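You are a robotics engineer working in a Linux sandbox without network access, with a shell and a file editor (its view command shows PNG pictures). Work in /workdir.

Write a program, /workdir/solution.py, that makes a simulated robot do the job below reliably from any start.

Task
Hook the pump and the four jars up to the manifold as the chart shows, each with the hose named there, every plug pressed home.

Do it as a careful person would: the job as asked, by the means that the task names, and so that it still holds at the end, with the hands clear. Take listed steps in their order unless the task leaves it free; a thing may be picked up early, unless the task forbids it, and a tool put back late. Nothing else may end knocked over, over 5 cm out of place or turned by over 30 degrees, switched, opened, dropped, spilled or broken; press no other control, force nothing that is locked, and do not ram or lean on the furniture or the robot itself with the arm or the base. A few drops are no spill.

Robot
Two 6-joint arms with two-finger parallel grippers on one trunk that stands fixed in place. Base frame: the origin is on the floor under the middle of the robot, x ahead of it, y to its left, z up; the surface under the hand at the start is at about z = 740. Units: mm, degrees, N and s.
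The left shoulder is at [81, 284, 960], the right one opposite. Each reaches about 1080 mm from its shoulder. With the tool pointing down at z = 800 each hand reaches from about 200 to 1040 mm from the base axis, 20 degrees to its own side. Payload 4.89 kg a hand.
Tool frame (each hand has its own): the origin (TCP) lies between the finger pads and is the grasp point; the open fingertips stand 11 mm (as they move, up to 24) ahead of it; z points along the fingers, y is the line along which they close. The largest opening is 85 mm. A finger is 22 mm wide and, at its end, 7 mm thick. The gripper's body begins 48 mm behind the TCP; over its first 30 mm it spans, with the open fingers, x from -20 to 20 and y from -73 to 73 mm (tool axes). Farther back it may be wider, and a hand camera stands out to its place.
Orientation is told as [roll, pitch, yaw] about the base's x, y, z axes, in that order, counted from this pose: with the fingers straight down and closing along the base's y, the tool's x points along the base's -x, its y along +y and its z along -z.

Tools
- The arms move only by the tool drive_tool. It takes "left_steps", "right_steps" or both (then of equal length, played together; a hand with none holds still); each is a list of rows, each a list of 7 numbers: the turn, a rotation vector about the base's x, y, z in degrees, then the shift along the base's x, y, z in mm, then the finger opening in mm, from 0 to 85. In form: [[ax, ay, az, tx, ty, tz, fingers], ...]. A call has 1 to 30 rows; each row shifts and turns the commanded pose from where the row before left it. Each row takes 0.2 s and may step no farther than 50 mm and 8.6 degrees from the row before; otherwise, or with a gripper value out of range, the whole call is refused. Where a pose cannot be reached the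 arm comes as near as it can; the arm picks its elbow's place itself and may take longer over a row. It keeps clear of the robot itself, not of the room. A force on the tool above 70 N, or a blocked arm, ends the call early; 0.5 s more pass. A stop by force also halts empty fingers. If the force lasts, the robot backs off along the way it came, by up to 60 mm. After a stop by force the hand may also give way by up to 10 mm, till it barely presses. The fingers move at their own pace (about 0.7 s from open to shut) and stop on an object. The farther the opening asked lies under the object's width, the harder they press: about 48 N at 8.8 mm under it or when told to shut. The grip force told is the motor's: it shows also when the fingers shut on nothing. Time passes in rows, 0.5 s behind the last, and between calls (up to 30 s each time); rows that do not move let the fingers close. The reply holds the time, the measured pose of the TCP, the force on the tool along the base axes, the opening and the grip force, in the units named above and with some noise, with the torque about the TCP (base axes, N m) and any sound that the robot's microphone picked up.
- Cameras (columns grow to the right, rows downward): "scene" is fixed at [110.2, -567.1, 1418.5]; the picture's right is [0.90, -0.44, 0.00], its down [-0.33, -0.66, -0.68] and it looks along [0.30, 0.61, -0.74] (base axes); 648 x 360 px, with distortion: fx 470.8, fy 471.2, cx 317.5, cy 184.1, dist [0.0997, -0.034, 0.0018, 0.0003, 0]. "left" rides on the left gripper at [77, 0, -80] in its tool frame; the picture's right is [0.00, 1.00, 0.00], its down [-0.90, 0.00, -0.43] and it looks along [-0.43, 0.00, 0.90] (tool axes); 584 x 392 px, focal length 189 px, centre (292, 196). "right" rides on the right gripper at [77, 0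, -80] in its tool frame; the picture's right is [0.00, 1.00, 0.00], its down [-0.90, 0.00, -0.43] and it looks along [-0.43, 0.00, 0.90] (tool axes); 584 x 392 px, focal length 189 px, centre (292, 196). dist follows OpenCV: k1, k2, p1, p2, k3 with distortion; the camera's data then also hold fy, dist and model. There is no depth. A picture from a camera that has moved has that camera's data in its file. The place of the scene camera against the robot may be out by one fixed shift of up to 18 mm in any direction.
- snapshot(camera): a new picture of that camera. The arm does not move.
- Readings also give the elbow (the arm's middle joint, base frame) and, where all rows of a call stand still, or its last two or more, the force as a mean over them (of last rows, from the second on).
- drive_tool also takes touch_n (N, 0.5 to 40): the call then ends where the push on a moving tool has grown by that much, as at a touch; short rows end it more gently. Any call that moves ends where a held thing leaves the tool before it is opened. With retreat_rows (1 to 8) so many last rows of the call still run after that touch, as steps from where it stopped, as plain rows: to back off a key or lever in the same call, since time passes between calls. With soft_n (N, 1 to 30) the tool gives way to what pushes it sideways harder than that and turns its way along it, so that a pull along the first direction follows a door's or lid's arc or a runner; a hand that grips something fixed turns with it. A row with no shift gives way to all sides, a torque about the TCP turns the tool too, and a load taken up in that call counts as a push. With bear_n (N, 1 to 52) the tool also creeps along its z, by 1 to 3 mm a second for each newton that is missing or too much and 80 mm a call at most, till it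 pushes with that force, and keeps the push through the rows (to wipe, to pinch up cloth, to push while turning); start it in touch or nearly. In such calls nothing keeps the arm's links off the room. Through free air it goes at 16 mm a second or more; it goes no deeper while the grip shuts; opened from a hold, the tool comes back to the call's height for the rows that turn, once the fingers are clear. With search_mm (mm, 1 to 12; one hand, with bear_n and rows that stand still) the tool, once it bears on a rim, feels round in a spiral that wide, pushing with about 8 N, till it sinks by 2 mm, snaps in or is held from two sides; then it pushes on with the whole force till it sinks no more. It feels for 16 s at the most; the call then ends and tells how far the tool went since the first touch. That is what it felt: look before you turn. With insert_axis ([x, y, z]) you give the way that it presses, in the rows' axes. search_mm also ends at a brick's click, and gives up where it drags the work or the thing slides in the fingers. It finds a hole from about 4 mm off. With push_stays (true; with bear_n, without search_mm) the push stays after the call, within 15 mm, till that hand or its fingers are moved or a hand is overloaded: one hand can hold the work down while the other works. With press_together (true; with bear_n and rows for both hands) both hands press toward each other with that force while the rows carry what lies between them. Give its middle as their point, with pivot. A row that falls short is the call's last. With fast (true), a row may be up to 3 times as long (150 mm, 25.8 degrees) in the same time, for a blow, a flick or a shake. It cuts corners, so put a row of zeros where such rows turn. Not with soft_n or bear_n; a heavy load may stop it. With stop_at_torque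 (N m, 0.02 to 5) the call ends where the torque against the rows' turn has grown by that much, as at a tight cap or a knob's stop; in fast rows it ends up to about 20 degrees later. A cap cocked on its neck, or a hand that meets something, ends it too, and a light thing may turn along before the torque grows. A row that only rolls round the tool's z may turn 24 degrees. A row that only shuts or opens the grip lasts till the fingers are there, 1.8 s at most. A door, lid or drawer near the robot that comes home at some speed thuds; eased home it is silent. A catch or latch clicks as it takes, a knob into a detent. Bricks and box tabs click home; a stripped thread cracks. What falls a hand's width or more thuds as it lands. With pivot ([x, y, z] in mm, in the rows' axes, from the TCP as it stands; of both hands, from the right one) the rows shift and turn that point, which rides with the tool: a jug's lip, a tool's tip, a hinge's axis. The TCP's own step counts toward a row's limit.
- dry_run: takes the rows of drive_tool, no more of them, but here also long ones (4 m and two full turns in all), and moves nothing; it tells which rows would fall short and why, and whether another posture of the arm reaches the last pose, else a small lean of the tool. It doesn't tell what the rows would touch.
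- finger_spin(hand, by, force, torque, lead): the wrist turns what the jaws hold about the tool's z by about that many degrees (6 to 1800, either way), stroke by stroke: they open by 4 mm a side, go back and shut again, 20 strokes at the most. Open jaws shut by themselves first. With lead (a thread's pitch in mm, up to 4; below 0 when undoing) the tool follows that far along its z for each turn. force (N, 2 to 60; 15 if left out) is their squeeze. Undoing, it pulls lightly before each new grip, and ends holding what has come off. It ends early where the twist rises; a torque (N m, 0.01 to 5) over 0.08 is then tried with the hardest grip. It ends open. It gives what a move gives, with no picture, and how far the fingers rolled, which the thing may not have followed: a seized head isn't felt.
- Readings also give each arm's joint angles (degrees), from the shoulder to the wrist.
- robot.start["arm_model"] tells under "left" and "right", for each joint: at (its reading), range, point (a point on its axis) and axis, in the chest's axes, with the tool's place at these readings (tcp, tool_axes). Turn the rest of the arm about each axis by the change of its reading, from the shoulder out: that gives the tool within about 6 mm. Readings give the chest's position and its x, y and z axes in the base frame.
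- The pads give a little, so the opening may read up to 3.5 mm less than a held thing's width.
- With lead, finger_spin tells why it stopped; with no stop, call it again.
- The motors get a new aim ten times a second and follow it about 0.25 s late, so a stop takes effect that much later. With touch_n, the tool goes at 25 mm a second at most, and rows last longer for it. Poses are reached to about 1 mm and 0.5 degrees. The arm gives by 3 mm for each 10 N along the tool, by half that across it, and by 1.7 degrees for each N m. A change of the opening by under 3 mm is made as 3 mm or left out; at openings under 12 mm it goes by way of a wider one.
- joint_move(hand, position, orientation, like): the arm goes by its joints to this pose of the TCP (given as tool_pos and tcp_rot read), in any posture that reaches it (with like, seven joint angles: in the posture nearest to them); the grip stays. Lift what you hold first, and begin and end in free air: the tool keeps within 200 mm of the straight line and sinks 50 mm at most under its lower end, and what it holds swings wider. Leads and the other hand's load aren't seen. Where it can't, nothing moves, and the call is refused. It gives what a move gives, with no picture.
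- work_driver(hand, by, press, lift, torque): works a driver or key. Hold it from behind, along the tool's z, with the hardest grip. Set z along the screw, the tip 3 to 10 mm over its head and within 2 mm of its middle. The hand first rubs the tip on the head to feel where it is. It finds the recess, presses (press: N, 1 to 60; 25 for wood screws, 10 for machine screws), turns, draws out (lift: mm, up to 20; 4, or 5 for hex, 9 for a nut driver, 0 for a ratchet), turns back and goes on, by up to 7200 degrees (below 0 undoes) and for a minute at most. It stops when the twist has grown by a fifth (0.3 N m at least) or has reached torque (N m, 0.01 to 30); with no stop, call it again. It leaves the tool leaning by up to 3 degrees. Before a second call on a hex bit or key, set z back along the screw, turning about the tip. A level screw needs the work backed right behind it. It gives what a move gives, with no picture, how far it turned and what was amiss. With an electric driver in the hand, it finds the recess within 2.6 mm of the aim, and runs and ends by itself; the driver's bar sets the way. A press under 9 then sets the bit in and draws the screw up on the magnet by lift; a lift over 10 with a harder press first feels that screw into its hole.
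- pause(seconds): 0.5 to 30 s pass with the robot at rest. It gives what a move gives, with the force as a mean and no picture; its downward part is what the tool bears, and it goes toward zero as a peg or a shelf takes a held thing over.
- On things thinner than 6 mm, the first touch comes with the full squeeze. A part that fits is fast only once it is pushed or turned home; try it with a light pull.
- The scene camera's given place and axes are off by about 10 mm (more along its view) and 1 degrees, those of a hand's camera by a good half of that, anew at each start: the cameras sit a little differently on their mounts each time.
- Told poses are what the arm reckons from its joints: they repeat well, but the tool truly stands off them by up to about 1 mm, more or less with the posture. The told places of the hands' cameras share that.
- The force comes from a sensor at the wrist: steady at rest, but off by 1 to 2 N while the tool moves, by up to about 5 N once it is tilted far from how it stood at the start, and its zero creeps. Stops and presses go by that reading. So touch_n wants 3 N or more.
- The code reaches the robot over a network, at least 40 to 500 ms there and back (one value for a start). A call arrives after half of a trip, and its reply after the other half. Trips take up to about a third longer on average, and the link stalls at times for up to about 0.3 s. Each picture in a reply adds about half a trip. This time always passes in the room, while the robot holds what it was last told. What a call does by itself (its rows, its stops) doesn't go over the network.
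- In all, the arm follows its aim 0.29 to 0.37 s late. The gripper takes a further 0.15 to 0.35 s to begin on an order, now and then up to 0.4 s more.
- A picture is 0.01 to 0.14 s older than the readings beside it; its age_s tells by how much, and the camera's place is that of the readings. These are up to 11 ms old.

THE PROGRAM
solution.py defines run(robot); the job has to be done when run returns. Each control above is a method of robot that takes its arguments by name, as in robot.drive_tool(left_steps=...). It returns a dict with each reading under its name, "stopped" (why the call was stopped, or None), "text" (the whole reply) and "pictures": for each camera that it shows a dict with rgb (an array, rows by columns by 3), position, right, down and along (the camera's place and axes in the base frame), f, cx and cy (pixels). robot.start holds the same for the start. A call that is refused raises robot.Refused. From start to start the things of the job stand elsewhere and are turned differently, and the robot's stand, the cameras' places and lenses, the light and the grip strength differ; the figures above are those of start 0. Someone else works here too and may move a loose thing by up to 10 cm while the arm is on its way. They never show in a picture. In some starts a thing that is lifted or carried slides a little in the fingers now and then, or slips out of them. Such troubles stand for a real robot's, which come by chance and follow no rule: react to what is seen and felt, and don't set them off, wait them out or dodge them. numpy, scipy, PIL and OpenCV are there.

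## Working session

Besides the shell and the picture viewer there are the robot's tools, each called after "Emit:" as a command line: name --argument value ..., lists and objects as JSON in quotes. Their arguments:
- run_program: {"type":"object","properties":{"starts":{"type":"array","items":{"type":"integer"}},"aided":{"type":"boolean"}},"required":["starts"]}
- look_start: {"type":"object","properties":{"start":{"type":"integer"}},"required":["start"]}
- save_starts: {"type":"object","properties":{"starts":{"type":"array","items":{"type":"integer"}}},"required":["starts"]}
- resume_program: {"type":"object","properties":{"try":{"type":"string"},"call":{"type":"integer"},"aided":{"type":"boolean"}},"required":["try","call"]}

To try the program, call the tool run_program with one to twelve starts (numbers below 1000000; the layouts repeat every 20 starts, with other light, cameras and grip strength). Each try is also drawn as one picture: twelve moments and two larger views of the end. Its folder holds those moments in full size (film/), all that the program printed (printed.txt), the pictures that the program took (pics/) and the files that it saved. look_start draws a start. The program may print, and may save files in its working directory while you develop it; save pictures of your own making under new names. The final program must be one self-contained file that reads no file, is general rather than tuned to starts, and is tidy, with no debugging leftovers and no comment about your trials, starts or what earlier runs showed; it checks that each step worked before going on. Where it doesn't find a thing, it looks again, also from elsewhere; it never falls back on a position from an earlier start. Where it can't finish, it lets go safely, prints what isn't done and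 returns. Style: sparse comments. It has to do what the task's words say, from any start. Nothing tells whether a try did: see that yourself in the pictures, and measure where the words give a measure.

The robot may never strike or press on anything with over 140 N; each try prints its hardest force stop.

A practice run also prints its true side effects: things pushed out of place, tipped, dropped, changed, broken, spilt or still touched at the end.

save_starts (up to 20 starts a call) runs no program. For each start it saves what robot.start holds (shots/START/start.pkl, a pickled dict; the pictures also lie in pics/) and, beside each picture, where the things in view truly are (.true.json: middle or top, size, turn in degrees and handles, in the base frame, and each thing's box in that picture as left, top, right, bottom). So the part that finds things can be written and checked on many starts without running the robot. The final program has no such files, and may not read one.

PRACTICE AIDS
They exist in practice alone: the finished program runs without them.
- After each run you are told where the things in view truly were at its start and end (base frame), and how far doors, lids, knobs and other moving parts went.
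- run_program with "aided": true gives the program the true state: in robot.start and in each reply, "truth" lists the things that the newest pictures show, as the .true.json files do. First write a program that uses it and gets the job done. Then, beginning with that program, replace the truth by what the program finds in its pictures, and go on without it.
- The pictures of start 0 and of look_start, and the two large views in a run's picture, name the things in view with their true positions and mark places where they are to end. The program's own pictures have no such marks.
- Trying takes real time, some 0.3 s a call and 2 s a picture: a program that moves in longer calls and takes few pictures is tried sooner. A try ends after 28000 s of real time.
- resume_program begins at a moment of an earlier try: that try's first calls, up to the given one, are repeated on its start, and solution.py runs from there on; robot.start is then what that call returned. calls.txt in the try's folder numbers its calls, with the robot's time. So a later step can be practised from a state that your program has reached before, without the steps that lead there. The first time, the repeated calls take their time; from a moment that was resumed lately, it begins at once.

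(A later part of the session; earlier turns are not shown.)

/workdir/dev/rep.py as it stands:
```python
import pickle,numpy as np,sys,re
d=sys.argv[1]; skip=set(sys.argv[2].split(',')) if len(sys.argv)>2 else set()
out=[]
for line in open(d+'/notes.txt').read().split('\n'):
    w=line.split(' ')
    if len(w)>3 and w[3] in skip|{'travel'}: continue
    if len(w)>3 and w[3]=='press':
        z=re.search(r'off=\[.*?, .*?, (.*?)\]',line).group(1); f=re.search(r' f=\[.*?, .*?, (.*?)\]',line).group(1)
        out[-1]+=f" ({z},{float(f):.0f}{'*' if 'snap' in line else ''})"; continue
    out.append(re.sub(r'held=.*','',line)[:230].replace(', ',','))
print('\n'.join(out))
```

```bash
cd /workdir/runs; for d in 010_*; do echo $d; grep -E "TROUBLE|heard what|CRASH|dry " $d/notes.txt | cut -c1-220; done
```

```text
010_start0
010_start13
c168 t292 p35 heard what=thud
c226 t399 p49 TROUBLE text=the yellow plug didn't snap into the CORN port
c283 t487 p67 TROUBLE text=there is no room to take the yellow plug
c295 t507 p70 TROUBLE text=there is no room to take the yellow plug
c307 t525 p73 TROUBLE text=there is no room to take the yellow plug
c349 t605 p80 TROUBLE text=the red plug didn't snap into the BEANS port
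c399 t692 p90 TROUBLE text=the red plug didn't snap into the BEANS port
c411 t710 p93 TROUBLE text=there is no room to take the red plug
c468 t795 p111 TROUBLE text=no loose red plug is to be seen
c509 t871 p118 TROUBLE text=the blue plug didn't snap into the APPLE port
c521 t890 p121 TROUBLE text=there is no room to take the blue plug
c533 t908 p124 TROUBLE text=there is no room to take the blue plug
c545 t926 p127 TROUBLE text=there is no room to take the blue plug
c586 t1002 p134 TROUBLE text=the green plug didn't snap into the PEAS port
c636 t1086 p144 TROUBLE text=the green plug didn't snap into the PEAS port
c666 t1128 p153 TROUBLE text=there is no room to take the green plug
c723 t1210 p171 TROUBLE text=no loose green plug is to be seen
010_start2
c201 t318 p45 dry text=right hand would fall short: row 8, 9, 10, 11 (row 8: the arm would meet the other arm; short by 35.0 mm and 10.0 degrees; no clear posture reaches the last pose from here; it does with the tool tu
c202 t318 p45 dry text=right hand would fall short: row 8, 9, 10 (row 8: the arm would meet the other arm; short by 20.0 mm and 5.0 degrees; no clear posture reaches the last pose from here; it does with the tool turned 
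c203 t318 p45 dry text=right hand would fall short: row 8, 9, 10, 11 (row 8: the arm would meet the other arm; short by 32.0 mm and 9.0 degrees; no clear posture reaches the last pose from here; it does with the tool tur
c204 t318 p45 dry text=right hand would fall short: row 11, 12, 13, 14 (row 11: the arm would meet the other arm; short by 22.0 mm and 0.0 degrees; no clear posture reaches the last pose from here; it does with the tool 
c205 t318 p45 dry text=right hand would fall short: row 9, 10, 11 (row 9: the arm would meet the other arm; short by 17.0 mm and 4.0 degrees; no clear posture reaches the last pose from here; it does with the tool turned
c206 t318 p45 dry text=right hand would fall short: row 9, 10, 11, 12 (row 9: the arm would meet the other arm; short by 31.0 mm and 8.0 degrees; no clear posture reaches the last pose from here; it does with the tool tu
c207 t318 p45 dry text=right hand would fall short: row 12, 13, 14, 15 (row 12: the arm would meet the other arm; short by 20.0 mm and 0.0 degrees; no clear posture reaches the last pose from here; it does with the tool 
c208 t318 p45 dry text=right hand would fall short: row 8, 9, 10, 11, 12, 13 (row 8: the arm would meet the other arm; short by 51.0 mm and 7.0 degrees; no clear posture reaches the last pose from here; it does with the 
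c208 t318 p45 TROUBLE text=the right hand has no way to [362. 318. 876.]
c233 t354 p50 dry text=right hand would fall short: row 8, 9, 10, 11 (row 8: the arm would meet the other arm; short by 42.0 mm and 11.0 degrees; no clear posture reaches the last pose from here; it does with the tool tu
c234 t354 p50 dry text=right hand would fall short: row 8, 9, 10 (row 8: the arm would meet the other arm; short by 33.0 mm and 8.0 degrees; no clear posture reaches the last pose from here; it does with the tool turned 
c235 t354 p50 dry text=right hand would fall short: row 8, 9, 10, 11 (row 8: the arm would meet the other arm; short by 39.0 mm and 11.0 degrees; no clear posture reaches the last pose from here; it does with the tool tu
c236 t354 p50 dry text=right hand would fall short: row 10, 11, 12, 13 (row 10: the arm would meet the other arm; short by 10.0 mm and 5.0 degrees; no clear posture reaches the last pose from here; it does with the tool 
c237 t354 p50 dry text=right hand would fall short: row 7, 8, 9, 10, 11, 12 (row 7: the arm would meet the other arm; short by 57.0 mm and 8.0 degrees; no clear posture reaches the last pose from here; it does with the t
c238 t354 p50 dry text=right hand would fall short: row 11, 12, 13, 14 (row 11: the arm would meet the other arm; short by 23.0 mm and 0.0 degrees; no clear posture reaches the last pose from here; it does with the tool 
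c239 t354 p50 dry text=right hand would fall short: row 7, 8, 9, 10, 11, 12 (row 7: the arm would meet the other arm; short by 55.0 mm and 7.0 degrees; no clear posture reaches the last pose from here; it does with the t
c240 t354 p50 dry text=right hand would fall short: row 9, 10, 11 (row 9: the arm would meet the other arm; short by 30.0 mm and 8.0 degrees; no clear posture reaches the last pose from here; it does with the tool turned
c240 t354 p50 TROUBLE text=the right hand has no way to [361. 318. 875.]
c265 t390 p55 dry text=right hand would fall short: row 7, 8, 9, 10, 11 (row 7: the arm would meet the other arm; short by 5.0 mm and 1.0 degrees; no clear posture reaches the last pose from here; it does with the tool t
c266 t390 p55 dry text=right hand would fall short: row 7, 8, 9, 10, 11, 12 (row 7: the arm would meet the other arm; short by 59.0 mm and 8.0 degrees; no clear posture reaches the last pose from here; it does with the t
c267 t390 p55 dry text=right hand would fall short: row 8, 9, 10 (row 8: the arm would meet the other arm; short by 42.0 mm and 11.0 degrees; no clear posture reaches the last pose from here; it does with the tool turned
c268 t390 p55 dry text=right hand would fall short: row 8, 9, 10, 11 (row 8: the arm would meet the other arm; short by 46.0 mm and 12.0 degrees; no clear posture reaches the last pose from here; it does with the tool tu
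c269 t390 p55 dry text=right hand would fall short: row 10, 11, 12, 13 (row 10: the arm would meet the other arm; short by 9.0 mm and 5.0 degrees; no clear posture reaches the last pose from here; it does with the tool t
c270 t390 p55 dry text=right hand would fall short: row 7, 8, 9, 10, 11, 12 (row 7: the arm would meet the other arm; short by 60.0 mm and 8.0 degrees; no clear posture reaches the last pose from here; it does with the t
c271 t390 p55 dry text=right hand would fall short: row 11, 12, 13, 14 (row 11: the arm would meet the other arm; short by 23.0 mm and 0.0 degrees; no clear posture reaches the last pose from here; it does with the tool 
c272 t390 p55 dry text=right hand would fall short: row 9, 10, 11 (row 9: the arm would meet the other arm; short by 40.0 mm and 10.0 degrees; no clear posture reaches the last pose from here; it does with the tool turne
c272 t390 p55 TROUBLE text=the right hand has no way to [360. 318. 875.]
c297 t428 p60 dry text=right hand would fall short: row 8, 9, 10, 11 (row 8: the arm would meet the other arm; short by 19.0 mm and 5.0 degrees; no clear posture reaches the last pose from here; it does with the tool tur
c298 t428 p60 dry text=right hand would fall short: row 9, 10 (row 9: the arm would meet the other arm; short by 39.0 mm and 10.0 degrees; no clear posture reaches the last pose from here; it does with the tool turned by
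c299 t428 p60 dry text=right hand would fall short: row 8, 9, 10, 11 (row 8: the arm would meet the other arm; short by 17.0 mm and 5.0 degrees; no clear posture reaches the last pose from here; it does with the tool tur
c300 t428 p60 dry text=right hand would fall short: row 10, 11 (row 10: the arm would meet the other arm; short by 36.0 mm and 9.0 degrees; no clear posture reaches the last pose from here; it does with the tool turned b
c301 t428 p60 dry text=right hand would fall short: row 12, 13, 14 (row 12: the arm would meet the other arm; short by 31.0 mm and 0.0 degrees; no clear posture reaches the last pose from here; it does with the tool turn
c302 t428 p60 dry text=right hand would fall short: row 9, 10, 11, 12 (row 9: the arm would meet the other arm; short by 16.0 mm and 4.0 degrees; no clear posture reaches the last pose from here; it does with the tool tu
c303 t428 p60 dry text=right hand would fall short: row 13, 14, 15 (row 13: the arm would meet the other arm; short by 27.0 mm and 0.0 degrees; no clear posture reaches the last pose from here; it does with the tool turn
c304 t428 p60 dry text=right hand would fall short: row 8, 9, 10, 11, 12, 13 (row 8: the arm would meet the other arm; short by 35.0 mm and 5.0 degrees; no clear posture reaches the last pose from here; it does with the 
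c304 t428 p60 TROUBLE text=the right hand has no way to [363. 315. 877.]
c425 t606 p79 dry text=right hand would fall short: row 11, 12, 13, 14 (row 11: the arm would meet the other arm; short by 7.0 mm and 0.0 degrees; no clear posture reaches the last pose from here; it does with the tool t
c426 t606 p79 dry text=right hand would fall short: row 9, 10, 11 (row 9: the arm would meet the other arm; short by 8.0 mm and 3.0 degrees; no clear posture reaches the last pose from here; it does with the tool turned 
c427 t606 p79 dry text=right hand would fall short: row 10, 11, 12, 13, 14 (row 10: the arm would meet the other arm; short by 20.0 mm and 9.0 degrees; no clear posture reaches the last pose from here; it does with the t
c428 t606 p79 dry text=right hand would fall short: row 9, 10, 11, 12 (row 9: the arm would meet the other arm; short by 14.0 mm and 6.0 degrees; no clear posture reaches the last pose from here; it does with the tool tu
c429 t606 p79 dry text=right hand would fall short: row 10, 11, 12, 13 (row 10: the arm would meet the other arm; short by 17.0 mm and 6.0 degrees; no clear posture reaches the last pose from here; it does with the tool 
c430 t606 p79 dry text=right hand would fall short: row 13, 14, 15, 16 (row 13: the arm would meet the other arm; short by 39.0 mm and 0.0 degrees; no clear posture reaches the last pose from here; it does with the tool 
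c431 t606 p79 dry text=right hand would fall short: row 8, 9, 10, 11 (row 8: the arm would meet the other arm; short by 16.0 mm and 7.0 degrees; no clear posture reaches the last pose from here; it does with the tool tur
c432 t606 p79 dry text=right hand would fall short: row 11, 12, 13 (row 11: the arm would meet the other arm; short by 27.0 mm and 12.0 degrees; no clear posture reaches the last pose from here; it does with the tool tur
c432 t606 p79 TROUBLE text=the right hand has no way to [362. 269. 876.]
c457 t643 p84 dry text=right hand would fall short: row 11, 12, 13, 14 (row 11: the arm would meet the other arm; short by 12.0 mm and 0.0 degrees; no clear posture reaches the last pose from here; it does with the tool 
c458 t643 p84 dry text=right hand would fall short: row 9, 10, 11 (row 9: the arm would meet the other arm; short by 18.0 mm and 6.0 degrees; no clear posture reaches the last pose from here; it does with the tool turned
c459 t643 p84 dry text=right hand would fall short: row 9, 10, 11, 12 (row 9: the arm would meet the other arm; short by 20.0 mm and 9.0 degrees; no clear posture reaches the last pose from here; it does with the tool tu
c460 t643 p84 dry text=right hand would fall short: row 8, 9, 10, 11 (row 8: the arm would meet the other arm; short by 21.0 mm and 9.0 degrees; no clear posture reaches the last pose from here; it does with the tool tur
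c461 t643 p84 dry text=right hand would fall short: row 10, 11, 12, 13, 14 (row 10: the arm would meet the other arm; short by 22.0 mm and 10.0 degrees; no clear posture reaches the last pose from here; it does with the 
c462 t643 p84 dry text=right hand would fall short: row 8, 9, 10, 11 (row 8: the arm would meet the other arm; short by 23.0 mm and 10.0 degrees; no clear posture reaches the last pose from here; it does with the tool tu
c463 t643 p84 dry text=right hand would fall short: row 10, 11, 12, 13 (row 10: the arm would meet the other arm; short by 20.0 mm and 7.0 degrees; no clear posture reaches the last pose from here; it does with the tool 
c464 t643 p84 dry text=right hand would fall short: row 13, 14, 15, 16 (row 13: the arm would meet the other arm; short by 38.0 mm and 0.0 degrees; no clear posture reaches the last pose from here; it does with the tool 
c464 t643 p84 TROUBLE text=the right hand has no way to [361. 269. 876.]
c489 t680 p89 dry text=right hand would fall short: row 12, 13, 14 (row 12: the arm would meet the other arm; short by 37.0 mm and 0.0 degrees; no clear posture reaches the last pose from here; it does with the tool turn
c490 t680 p89 dry text=right hand would fall short: row 10, 11 (row 10: the arm would meet the other arm; short by 27.0 mm and 10.0 degrees; no clear posture reaches the last pose from here; it does with the tool turned 
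c491 t680 p89 dry text=right hand would fall short: row 10, 11, 12, 13 (row 10: the arm would meet the other arm; short by 12.0 mm and 4.0 degrees; no clear posture reaches the last pose from here; it does with the tool 
c492 t680 p89 dry text=right hand would fall short: row 13, 14, 15, 16 (row 13: the arm would meet the other arm; short by 37.0 mm and 0.0 degrees; no clear posture reaches the last pose from here; it does with the tool 
c493 t680 p89 dry text=right hand would fall short: row 10, 11, 12, 13, 14 (row 10: the arm would meet the other arm; short by 18.0 mm and 8.0 degrees; no clear posture reaches the last pose from here; it does with the t
c494 t680 p89 dry text=right hand would fall short: row 11, 12, 13 (row 11: the arm would meet the other arm; short by 28.0 mm and 6.0 degrees; no clear posture reaches the last pose from here; it does with the tool turn
c495 t680 p89 dry text=right hand would fall short: row 11, 12, 13 (row 11: the arm would meet the other arm; short by 20.0 mm and 9.0 degrees; no clear posture reaches the last pose from here; it does with the tool turn
c496 t680 p89 dry text=right hand would fall short: row 12, 13, 14 (row 12: the arm would meet the other arm; short by 20.0 mm and 9.0 degrees; no clear posture reaches the last pose from here; it does with the tool turn
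c496 t680 p89 TROUBLE text=the right hand has no way to [363. 269. 876.]
c521 t716 p94 dry text=right hand would fall short: row 9, 10, 11, 12 (row 9: the arm would meet the other arm; short by 24.0 mm and 10.0 degrees; no clear posture reaches the last pose from here; it does with the tool t
c522 t716 p94 dry text=right hand would fall short: row 8, 9, 10, 11 (row 8: the arm would meet the other arm; short by 25.0 mm and 11.0 degrees; no clear posture reaches the last pose from here; it does with the tool tu
c523 t716 p94 dry text=right hand would fall short: row 11, 12, 13, 14 (row 11: the arm would meet the other arm; short by 12.0 mm and 0.0 degrees; no clear posture reaches the last pose from here; it does with the tool 
c524 t716 p94 dry text=right hand would fall short: row 9, 10, 11 (row 9: the arm would meet the other arm; short by 23.0 mm and 9.0 degrees; no clear posture reaches the last pose from here; it does with the tool turned
c525 t716 p94 dry text=right hand would fall short: row 8, 9, 10, 11 (row 8: the arm would meet the other arm; short by 28.0 mm and 12.0 degrees; no clear posture reaches the last pose from here; it does with the tool tu
< truncated lines 90-119 >
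...; no clear posture reaches the last pose from here; it does with the tool turn
c302 t357 p74 dry text=right hand would fall short: row 7, 8, 9, 10, 11, 12, 13 (row 7: the arm would meet the other arm; short by 6.0 mm and 1.0 degrees; no clear posture reaches the last pose from here; it does with th
c302 t357 p74 TROUBLE text=the right hand has no way to [348. 314. 875.]
c327 t386 p79 dry text=right hand would fall short: row 7, 8, 9, 10, 11 (row 7: the arm would meet the other arm; short by 4.0 mm and 1.0 degrees; no clear posture reaches the last pose from here; it does with the tool t
c328 t386 p79 dry text=right hand would fall short: row 8, 9, 10 (row 8: the arm would meet the other arm; short by 43.0 mm and 11.0 degrees; no clear posture reaches the last pose from here; it does with the tool turned
c329 t386 p79 dry text=right hand would fall short: row 8, 9, 10, 11 (row 8: the arm would meet the other arm; short by 43.0 mm and 12.0 degrees; no clear posture reaches the last pose from here; it does with the tool tu
c330 t386 p79 dry text=right hand would fall short: row 8, 9, 10 (row 8: the arm would meet the other arm; short by 40.0 mm and 11.0 degrees; no clear posture reaches the last pose from here; it does with the tool turned
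c331 t386 p79 dry text=right hand would fall short: row 6, 7, 8, 9, 10, 11, 12 (row 6: the arm would meet the other arm; short by 10.0 mm and 1.0 degrees; no clear posture reaches the last pose from here; it does with th
c332 t386 p79 dry text=right hand would fall short: row 6, 7, 8, 9, 10, 11, 12 (row 6: the arm would meet the other arm; short by 9.0 mm and 1.0 degrees; no clear posture reaches the last pose from here; it does with the
c333 t386 p79 dry text=right hand would fall short: row 10, 11, 12, 13 (row 10: the arm would meet the other arm; short by 20.0 mm and 11.0 degrees; no clear posture reaches the last pose from here; it does with the tool
c334 t386 p79 dry text=right hand would fall short: row 11, 12, 13 (row 11: the arm would meet the other arm; short by 51.0 mm and 0.0 degrees; no clear posture reaches the last pose from here; it does with the tool turn
c334 t386 p79 TROUBLE text=the right hand has no way to [347. 314. 875.]
c359 t414 p84 dry text=right hand would fall short: row 7, 8, 9, 10, 11 (row 7: the arm would meet the other arm; short by 10.0 mm and 3.0 degrees; no clear posture reaches the last pose from here; it does with the tool 
c360 t414 p84 dry text=right hand would fall short: row 6, 7, 8, 9, 10, 11, 12 (row 6: the arm would meet the other arm; short by 10.0 mm and 1.0 degrees; no clear posture reaches the last pose from here; it does with th
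c361 t414 p84 dry text=right hand would fall short: row 11, 12, 13 (row 11: the arm would meet the other arm; short by 46.0 mm and 0.0 degrees; no clear posture reaches the last pose from here; it does with the tool turn
c362 t414 p84 dry text=right hand would fall short: row 10, 11, 12, 13 (row 10: the arm would meet the other arm; short by 17.0 mm and 9.0 degrees; no clear posture reaches the last pose from here; it does with the tool 
c363 t414 p84 dry text=right hand would fall short: row 7, 8, 9, 10, 11 (row 7: the arm would meet the other arm; short by 8.0 mm and 2.0 degrees; no clear posture reaches the last pose from here; it does with the tool t
c364 t414 p84 dry text=right hand would fall short: row 6, 7, 8, 9, 10, 11, 12 (row 6: the arm would meet the other arm; short by 12.0 mm and 2.0 degrees; no clear posture reaches the last pose from here; it does with th
c365 t414 p84 dry text=right hand would fall short: row 7, 8, 9, 10 (row 7: the arm would meet the other arm; short by 4.0 mm and 1.0 degrees; no clear posture reaches the last pose from here; it does with the tool turne
c366 t414 p84 dry text=right hand would fall short: row 10, 11, 12, 13 (row 10: the arm would meet the other arm; short by 17.0 mm and 9.0 degrees; no clear posture reaches the last pose from here; it does with the tool 
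c366 t414 p84 TROUBLE text=the right hand has no way to [347. 314. 874.]
c391 t443 p89 dry text=right hand would fall short: row 8, 9, 10, 11 (row 8: the arm would meet the other arm; short by 25.0 mm and 7.0 degrees; no clear posture reaches the last pose from here; it does with the tool tur
c392 t443 p89 dry text=right hand would fall short: row 8, 9, 10, 11 (row 8: the arm would meet the other arm; short by 24.0 mm and 7.0 degrees; no clear posture reaches the last pose from here; it does with the tool tur
c393 t443 p89 dry text=right hand would fall short: row 8, 9, 10 (row 8: the arm would meet the other arm; short by 4.0 mm and 1.0 degrees; no clear posture reaches the last pose from here; it does with the tool turned b
c394 t443 p89 dry text=right hand would fall short: row 11, 12, 13 (row 11: the arm would meet the other arm; short by 21.0 mm and 0.0 degrees; no clear posture reaches the last pose from here; it does with the tool turn
c395 t443 p89 dry text=right hand would fall short: row 9, 10, 11, 12 (row 9: the arm would meet the other arm; short by 22.0 mm and 6.0 degrees; no clear posture reaches the last pose from here; it does with the tool tu
c396 t443 p89 dry text=right hand would fall short: row 10, 11 (row 10: the arm would meet the other arm; short by 45.0 mm and 12.0 degrees; no clear posture reaches the last pose from here; it does with the tool turned 
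c397 t443 p89 dry text=right hand would fall short: row 12, 13, 14 (row 12: the arm would meet the other arm; short by 18.0 mm and 0.0 degrees; no clear posture reaches the last pose from here; it does with the tool turn
c398 t443 p89 dry text=right hand would fall short: row 8, 9, 10, 11, 12, 13 (row 8: the arm would meet the other arm; short by 45.0 mm and 7.0 degrees; no clear posture reaches the last pose from here; it does with the 
c398 t443 p89 TROUBLE text=the right hand has no way to [349. 311. 877.]
c514 t585 p108 dry text=right hand would fall short: row 11, 12, 13, 14 (row 11: the arm would meet the other arm; short by 12.0 mm and 0.0 degrees; no clear posture reaches the last pose from here; it does with the tool
c515 t585 p108 dry text=right hand would fall short: row 9, 10, 11, 12 (row 9: the arm would meet the other arm; short by 27.0 mm and 13.0 degrees; no clear posture reaches the last pose from here; it does with the tool 
c516 t585 p108 dry text=right hand would fall short: row 7, 8, 9, 10, 11 (row 7: the arm would meet the other arm; short by 3.0 mm and 1.0 degrees; no clear posture reaches the last pose from here; it does with the tool 
c517 t585 p108 dry text=right hand would fall short: row 9, 10, 11 (row 9: the arm would meet the other arm; short by 29.0 mm and 11.0 degrees; no clear posture reaches the last pose from here; it does with the tool turn
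c518 t585 p108 dry text=right hand would fall short: row 9, 10, 11 (row 9: the arm would meet the other arm; short by 12.0 mm and 3.0 degrees; no clear posture reaches the last pose from here; it does with the tool turne
c519 t585 p108 dry text=right hand would fall short: row 8, 9, 10, 11, 12, 13 (row 8: the arm would meet the other arm; short by 3.0 mm and 1.0 degrees; no clear posture reaches the last pose from here; it does with the 
c520 t585 p108 dry text=right hand would fall short: row 13, 14, 15 (row 13: the arm would meet the other arm; short by 31.0 mm and 0.0 degrees; no clear posture reaches the last pose from here; it does with the tool tur
c521 t585 p108 dry text=right hand would fall short: row 10, 11, 12 (row 10: the arm would meet the other arm; short by 22.0 mm and 10.0 degrees; no clear posture reaches the last pose from here; it does with the tool tu
c521 t585 p108 TROUBLE text=the right hand has no way to [347. 265. 873.]
c546 t614 p113 dry text=right hand would fall short: row 11, 12, 13, 14 (row 11: the arm would meet the other arm; short by 10.0 mm and 0.0 degrees; no clear posture reaches the last pose from here; it does with the tool
c547 t614 p113 dry text=right hand would fall short: row 9, 10, 11 (row 9: the arm would meet the other arm; short by 20.0 mm and 8.0 degrees; no clear posture reaches the last pose from here; it does with the tool turne
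c548 t614 p113 dry text=right hand would fall short: row 10, 11, 12, 13, 14 (row 10: the arm would meet the other arm; short by 23.0 mm and 11.0 degrees; no clear posture reaches the last pose from here; it does with the
c549 t614 p113 dry text=right hand would fall short: row 9, 10, 11, 12 (row 9: the arm would meet the other arm; short by 21.0 mm and 10.0 degrees; no clear posture reaches the last pose from here; it does with the tool 
c550 t614 p113 dry text=right hand would fall short: row 10, 11, 12 (row 10: the arm would meet the other arm; short by 14.0 mm and 6.0 degrees; no clear posture reaches the last pose from here; it does with the tool tur
c551 t614 p113 dry text=right hand would fall short: row 8, 9, 10, 11 (row 8: the arm would meet the other arm; short by 23.0 mm and 11.0 degrees; no clear posture reaches the last pose from here; it does with the tool t
c552 t614 p113 dry text=right hand would fall short: row 10, 11, 12, 13 (row 10: the arm would meet the other arm; short by 23.0 mm and 9.0 degrees; no clear posture reaches the last pose from here; it does with the tool
c553 t614 p113 dry text=right hand would fall short: row 13, 14, 15, 16 (row 13: the arm would meet the other arm; short by 37.0 mm and 0.0 degrees; no clear posture reaches the last pose from here; it does with the tool
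c553 t614 p113 TROUBLE text=the right hand has no way to [349. 265. 875.]
c578 t643 p118 dry text=right hand would fall short: row 8, 9, 10, 11, 12 (row 8: the arm would meet the other arm; short by 5.0 mm and 2.0 degrees; no clear posture reaches the last pose from here; it does with the tool
c579 t643 p118 dry text=right hand would fall short: row 7, 8, 9, 10, 11 (row 7: the arm would meet the other arm; short by 7.0 mm and 3.0 degrees; no clear posture reaches the last pose from here; it does with the tool 
c580 t643 p118 dry text=right hand would fall short: row 11, 12, 13, 14 (row 11: the arm would meet the other arm; short by 9.0 mm and 0.0 degrees; no clear posture reaches the last pose from here; it does with the tool 
c581 t643 p118 dry text=right hand would fall short: row 8, 9, 10, 11 (row 8: the arm would meet the other arm; short by 4.0 mm and 1.0 degrees; no clear posture reaches the last pose from here; it does with the tool tur
c582 t643 p118 dry text=right hand would fall short: row 5, 6, 7, 8, 9, 10 (row 5: the arm would meet the other arm; short by 26.0 mm and 6.0 degrees; no clear posture reaches the last pose from here; it does with the to
c583 t643 p118 dry text=right hand would fall short: row 6, 7, 8, 9, 10, 11 (row 6: the arm would meet the other arm; short by 31.0 mm and 7.0 degrees; no clear posture reaches the last pose from here; it does with the t
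c584 t643 p118 dry text=right hand would fall short: row 8, 9, 10, 11, 12, 13 (row 8: the arm would meet the other arm; short by 4.0 mm and 2.0 degrees; no clear posture reaches the last pose from here; it does with the 
c585 t643 p118 dry text=right hand would fall short: row 9, 10, 11 (row 9: the arm would meet the other arm; short by 18.0 mm and 4.0 degrees; no clear posture reaches the last pose from here; it does with the tool turne
c585 t643 p118 TROUBLE text=the right hand has no way to [348. 265. 873.]
c610 t672 p123 dry text=right hand would fall short: row 11, 12, 13, 14 (row 11: the arm would meet the other arm; short by 9.0 mm and 0.0 degrees; no clear posture reaches the last pose from here; it does with the tool 
c611 t672 p123 dry text=right hand would fall short: row 9, 10, 11, 12 (row 9: the arm would meet the other arm; short by 24.0 mm and 12.0 degrees; no clear posture reaches the last pose from here; it does with the tool 
c612 t672 p123 dry text=right hand would fall short: row 8, 9, 10, 11 (row 8: the arm would meet the other arm; short by 26.0 mm and 12.0 degrees; no clear posture reaches the last pose from here; it does with the tool t
c613 t672 p123 dry text=right hand would fall short: row 9, 10, 11 (row 9: the arm would meet the other arm; short by 26.0 mm and 10.0 degrees; no clear posture reaches the last pose from here; it does with the tool turn
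c614 t672 p123 dry text=right hand would fall short: row 9, 10, 11, 12, 13 (row 9: the arm would meet the other arm; short by 25.0 mm and 12.0 degrees; no clear posture reaches the last pose from here; it does with the t
c615 t672 p123 dry text=right hand would fall short: row 9, 10, 11 (row 9: the arm would meet the other arm; short by 10.0 mm and 2.0 degrees; no clear posture reaches the last pose from here; it does with the tool turne
c616 t672 p123 dry text=right hand would fall short: row 13, 14, 15 (row 13: the arm would meet the other arm; short by 29.0 mm and 0.0 degrees; no clear posture reaches the last pose from here; it does with the tool tur
c617 t672 p123 dry text=right hand would fall short: row 5, 6, 7, 8, 9, 10 (row 5: the arm would meet the other arm; short by 25.0 mm and 6.0 degrees; no clear posture reaches the last pose from here; it does with the to
c617 t672 p123 TROUBLE text=the right hand has no way to [348. 265. 874.]
c628 t688 p124 dry text=right hand would fall short: row 3 (row 3: the arm would meet the other arm; short by 21.0 mm and 6.0 degrees; no clear posture reaches the last pose from here; it does with the tool turned by [10
c629 t688 p124 dry text=right hand would fall short: row 3, 4 (row 3: the arm would meet the other arm; short by 21.0 mm and 6.0 degrees; no clear posture reaches the last pose from here; it does with the tool turned by 
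c630 t688 p124 dry text=right hand would fall short: row 4 (row 4: the arm would meet the other arm; short by 21.0 mm and 6.0 degrees; no clear posture reaches the last pose from here; it does with the tool turned by [10
c631 t688 p124 dry text=right hand would fall short: row 4, 5 (row 4: the arm would meet the other arm; short by 21.0 mm and 6.0 degrees; no clear posture reaches the last pose from here; it does with the tool turned by 
c632 t688 p124 dry text=right hand would fall short: row 5, 6 (row 5: the arm would meet the other arm; short by 21.0 mm and 6.0 degrees; no clear posture reaches the last pose from here; it does with the tool turned by 
c633 t688 p124 dry text=right hand would fall short: row 5 (row 5: the arm would meet the other arm; short by 21.0 mm and 6.0 degrees; no clear posture reaches the last pose from here; it does with the tool turned by [10
c634 t688 p124 dry text=right hand would fall short: row 4, 5, 6 (row 4: the arm would meet the other arm; short by 21.0 mm and 6.0 degrees; no clear posture reaches the last pose from here; it does with the tool turned 
```

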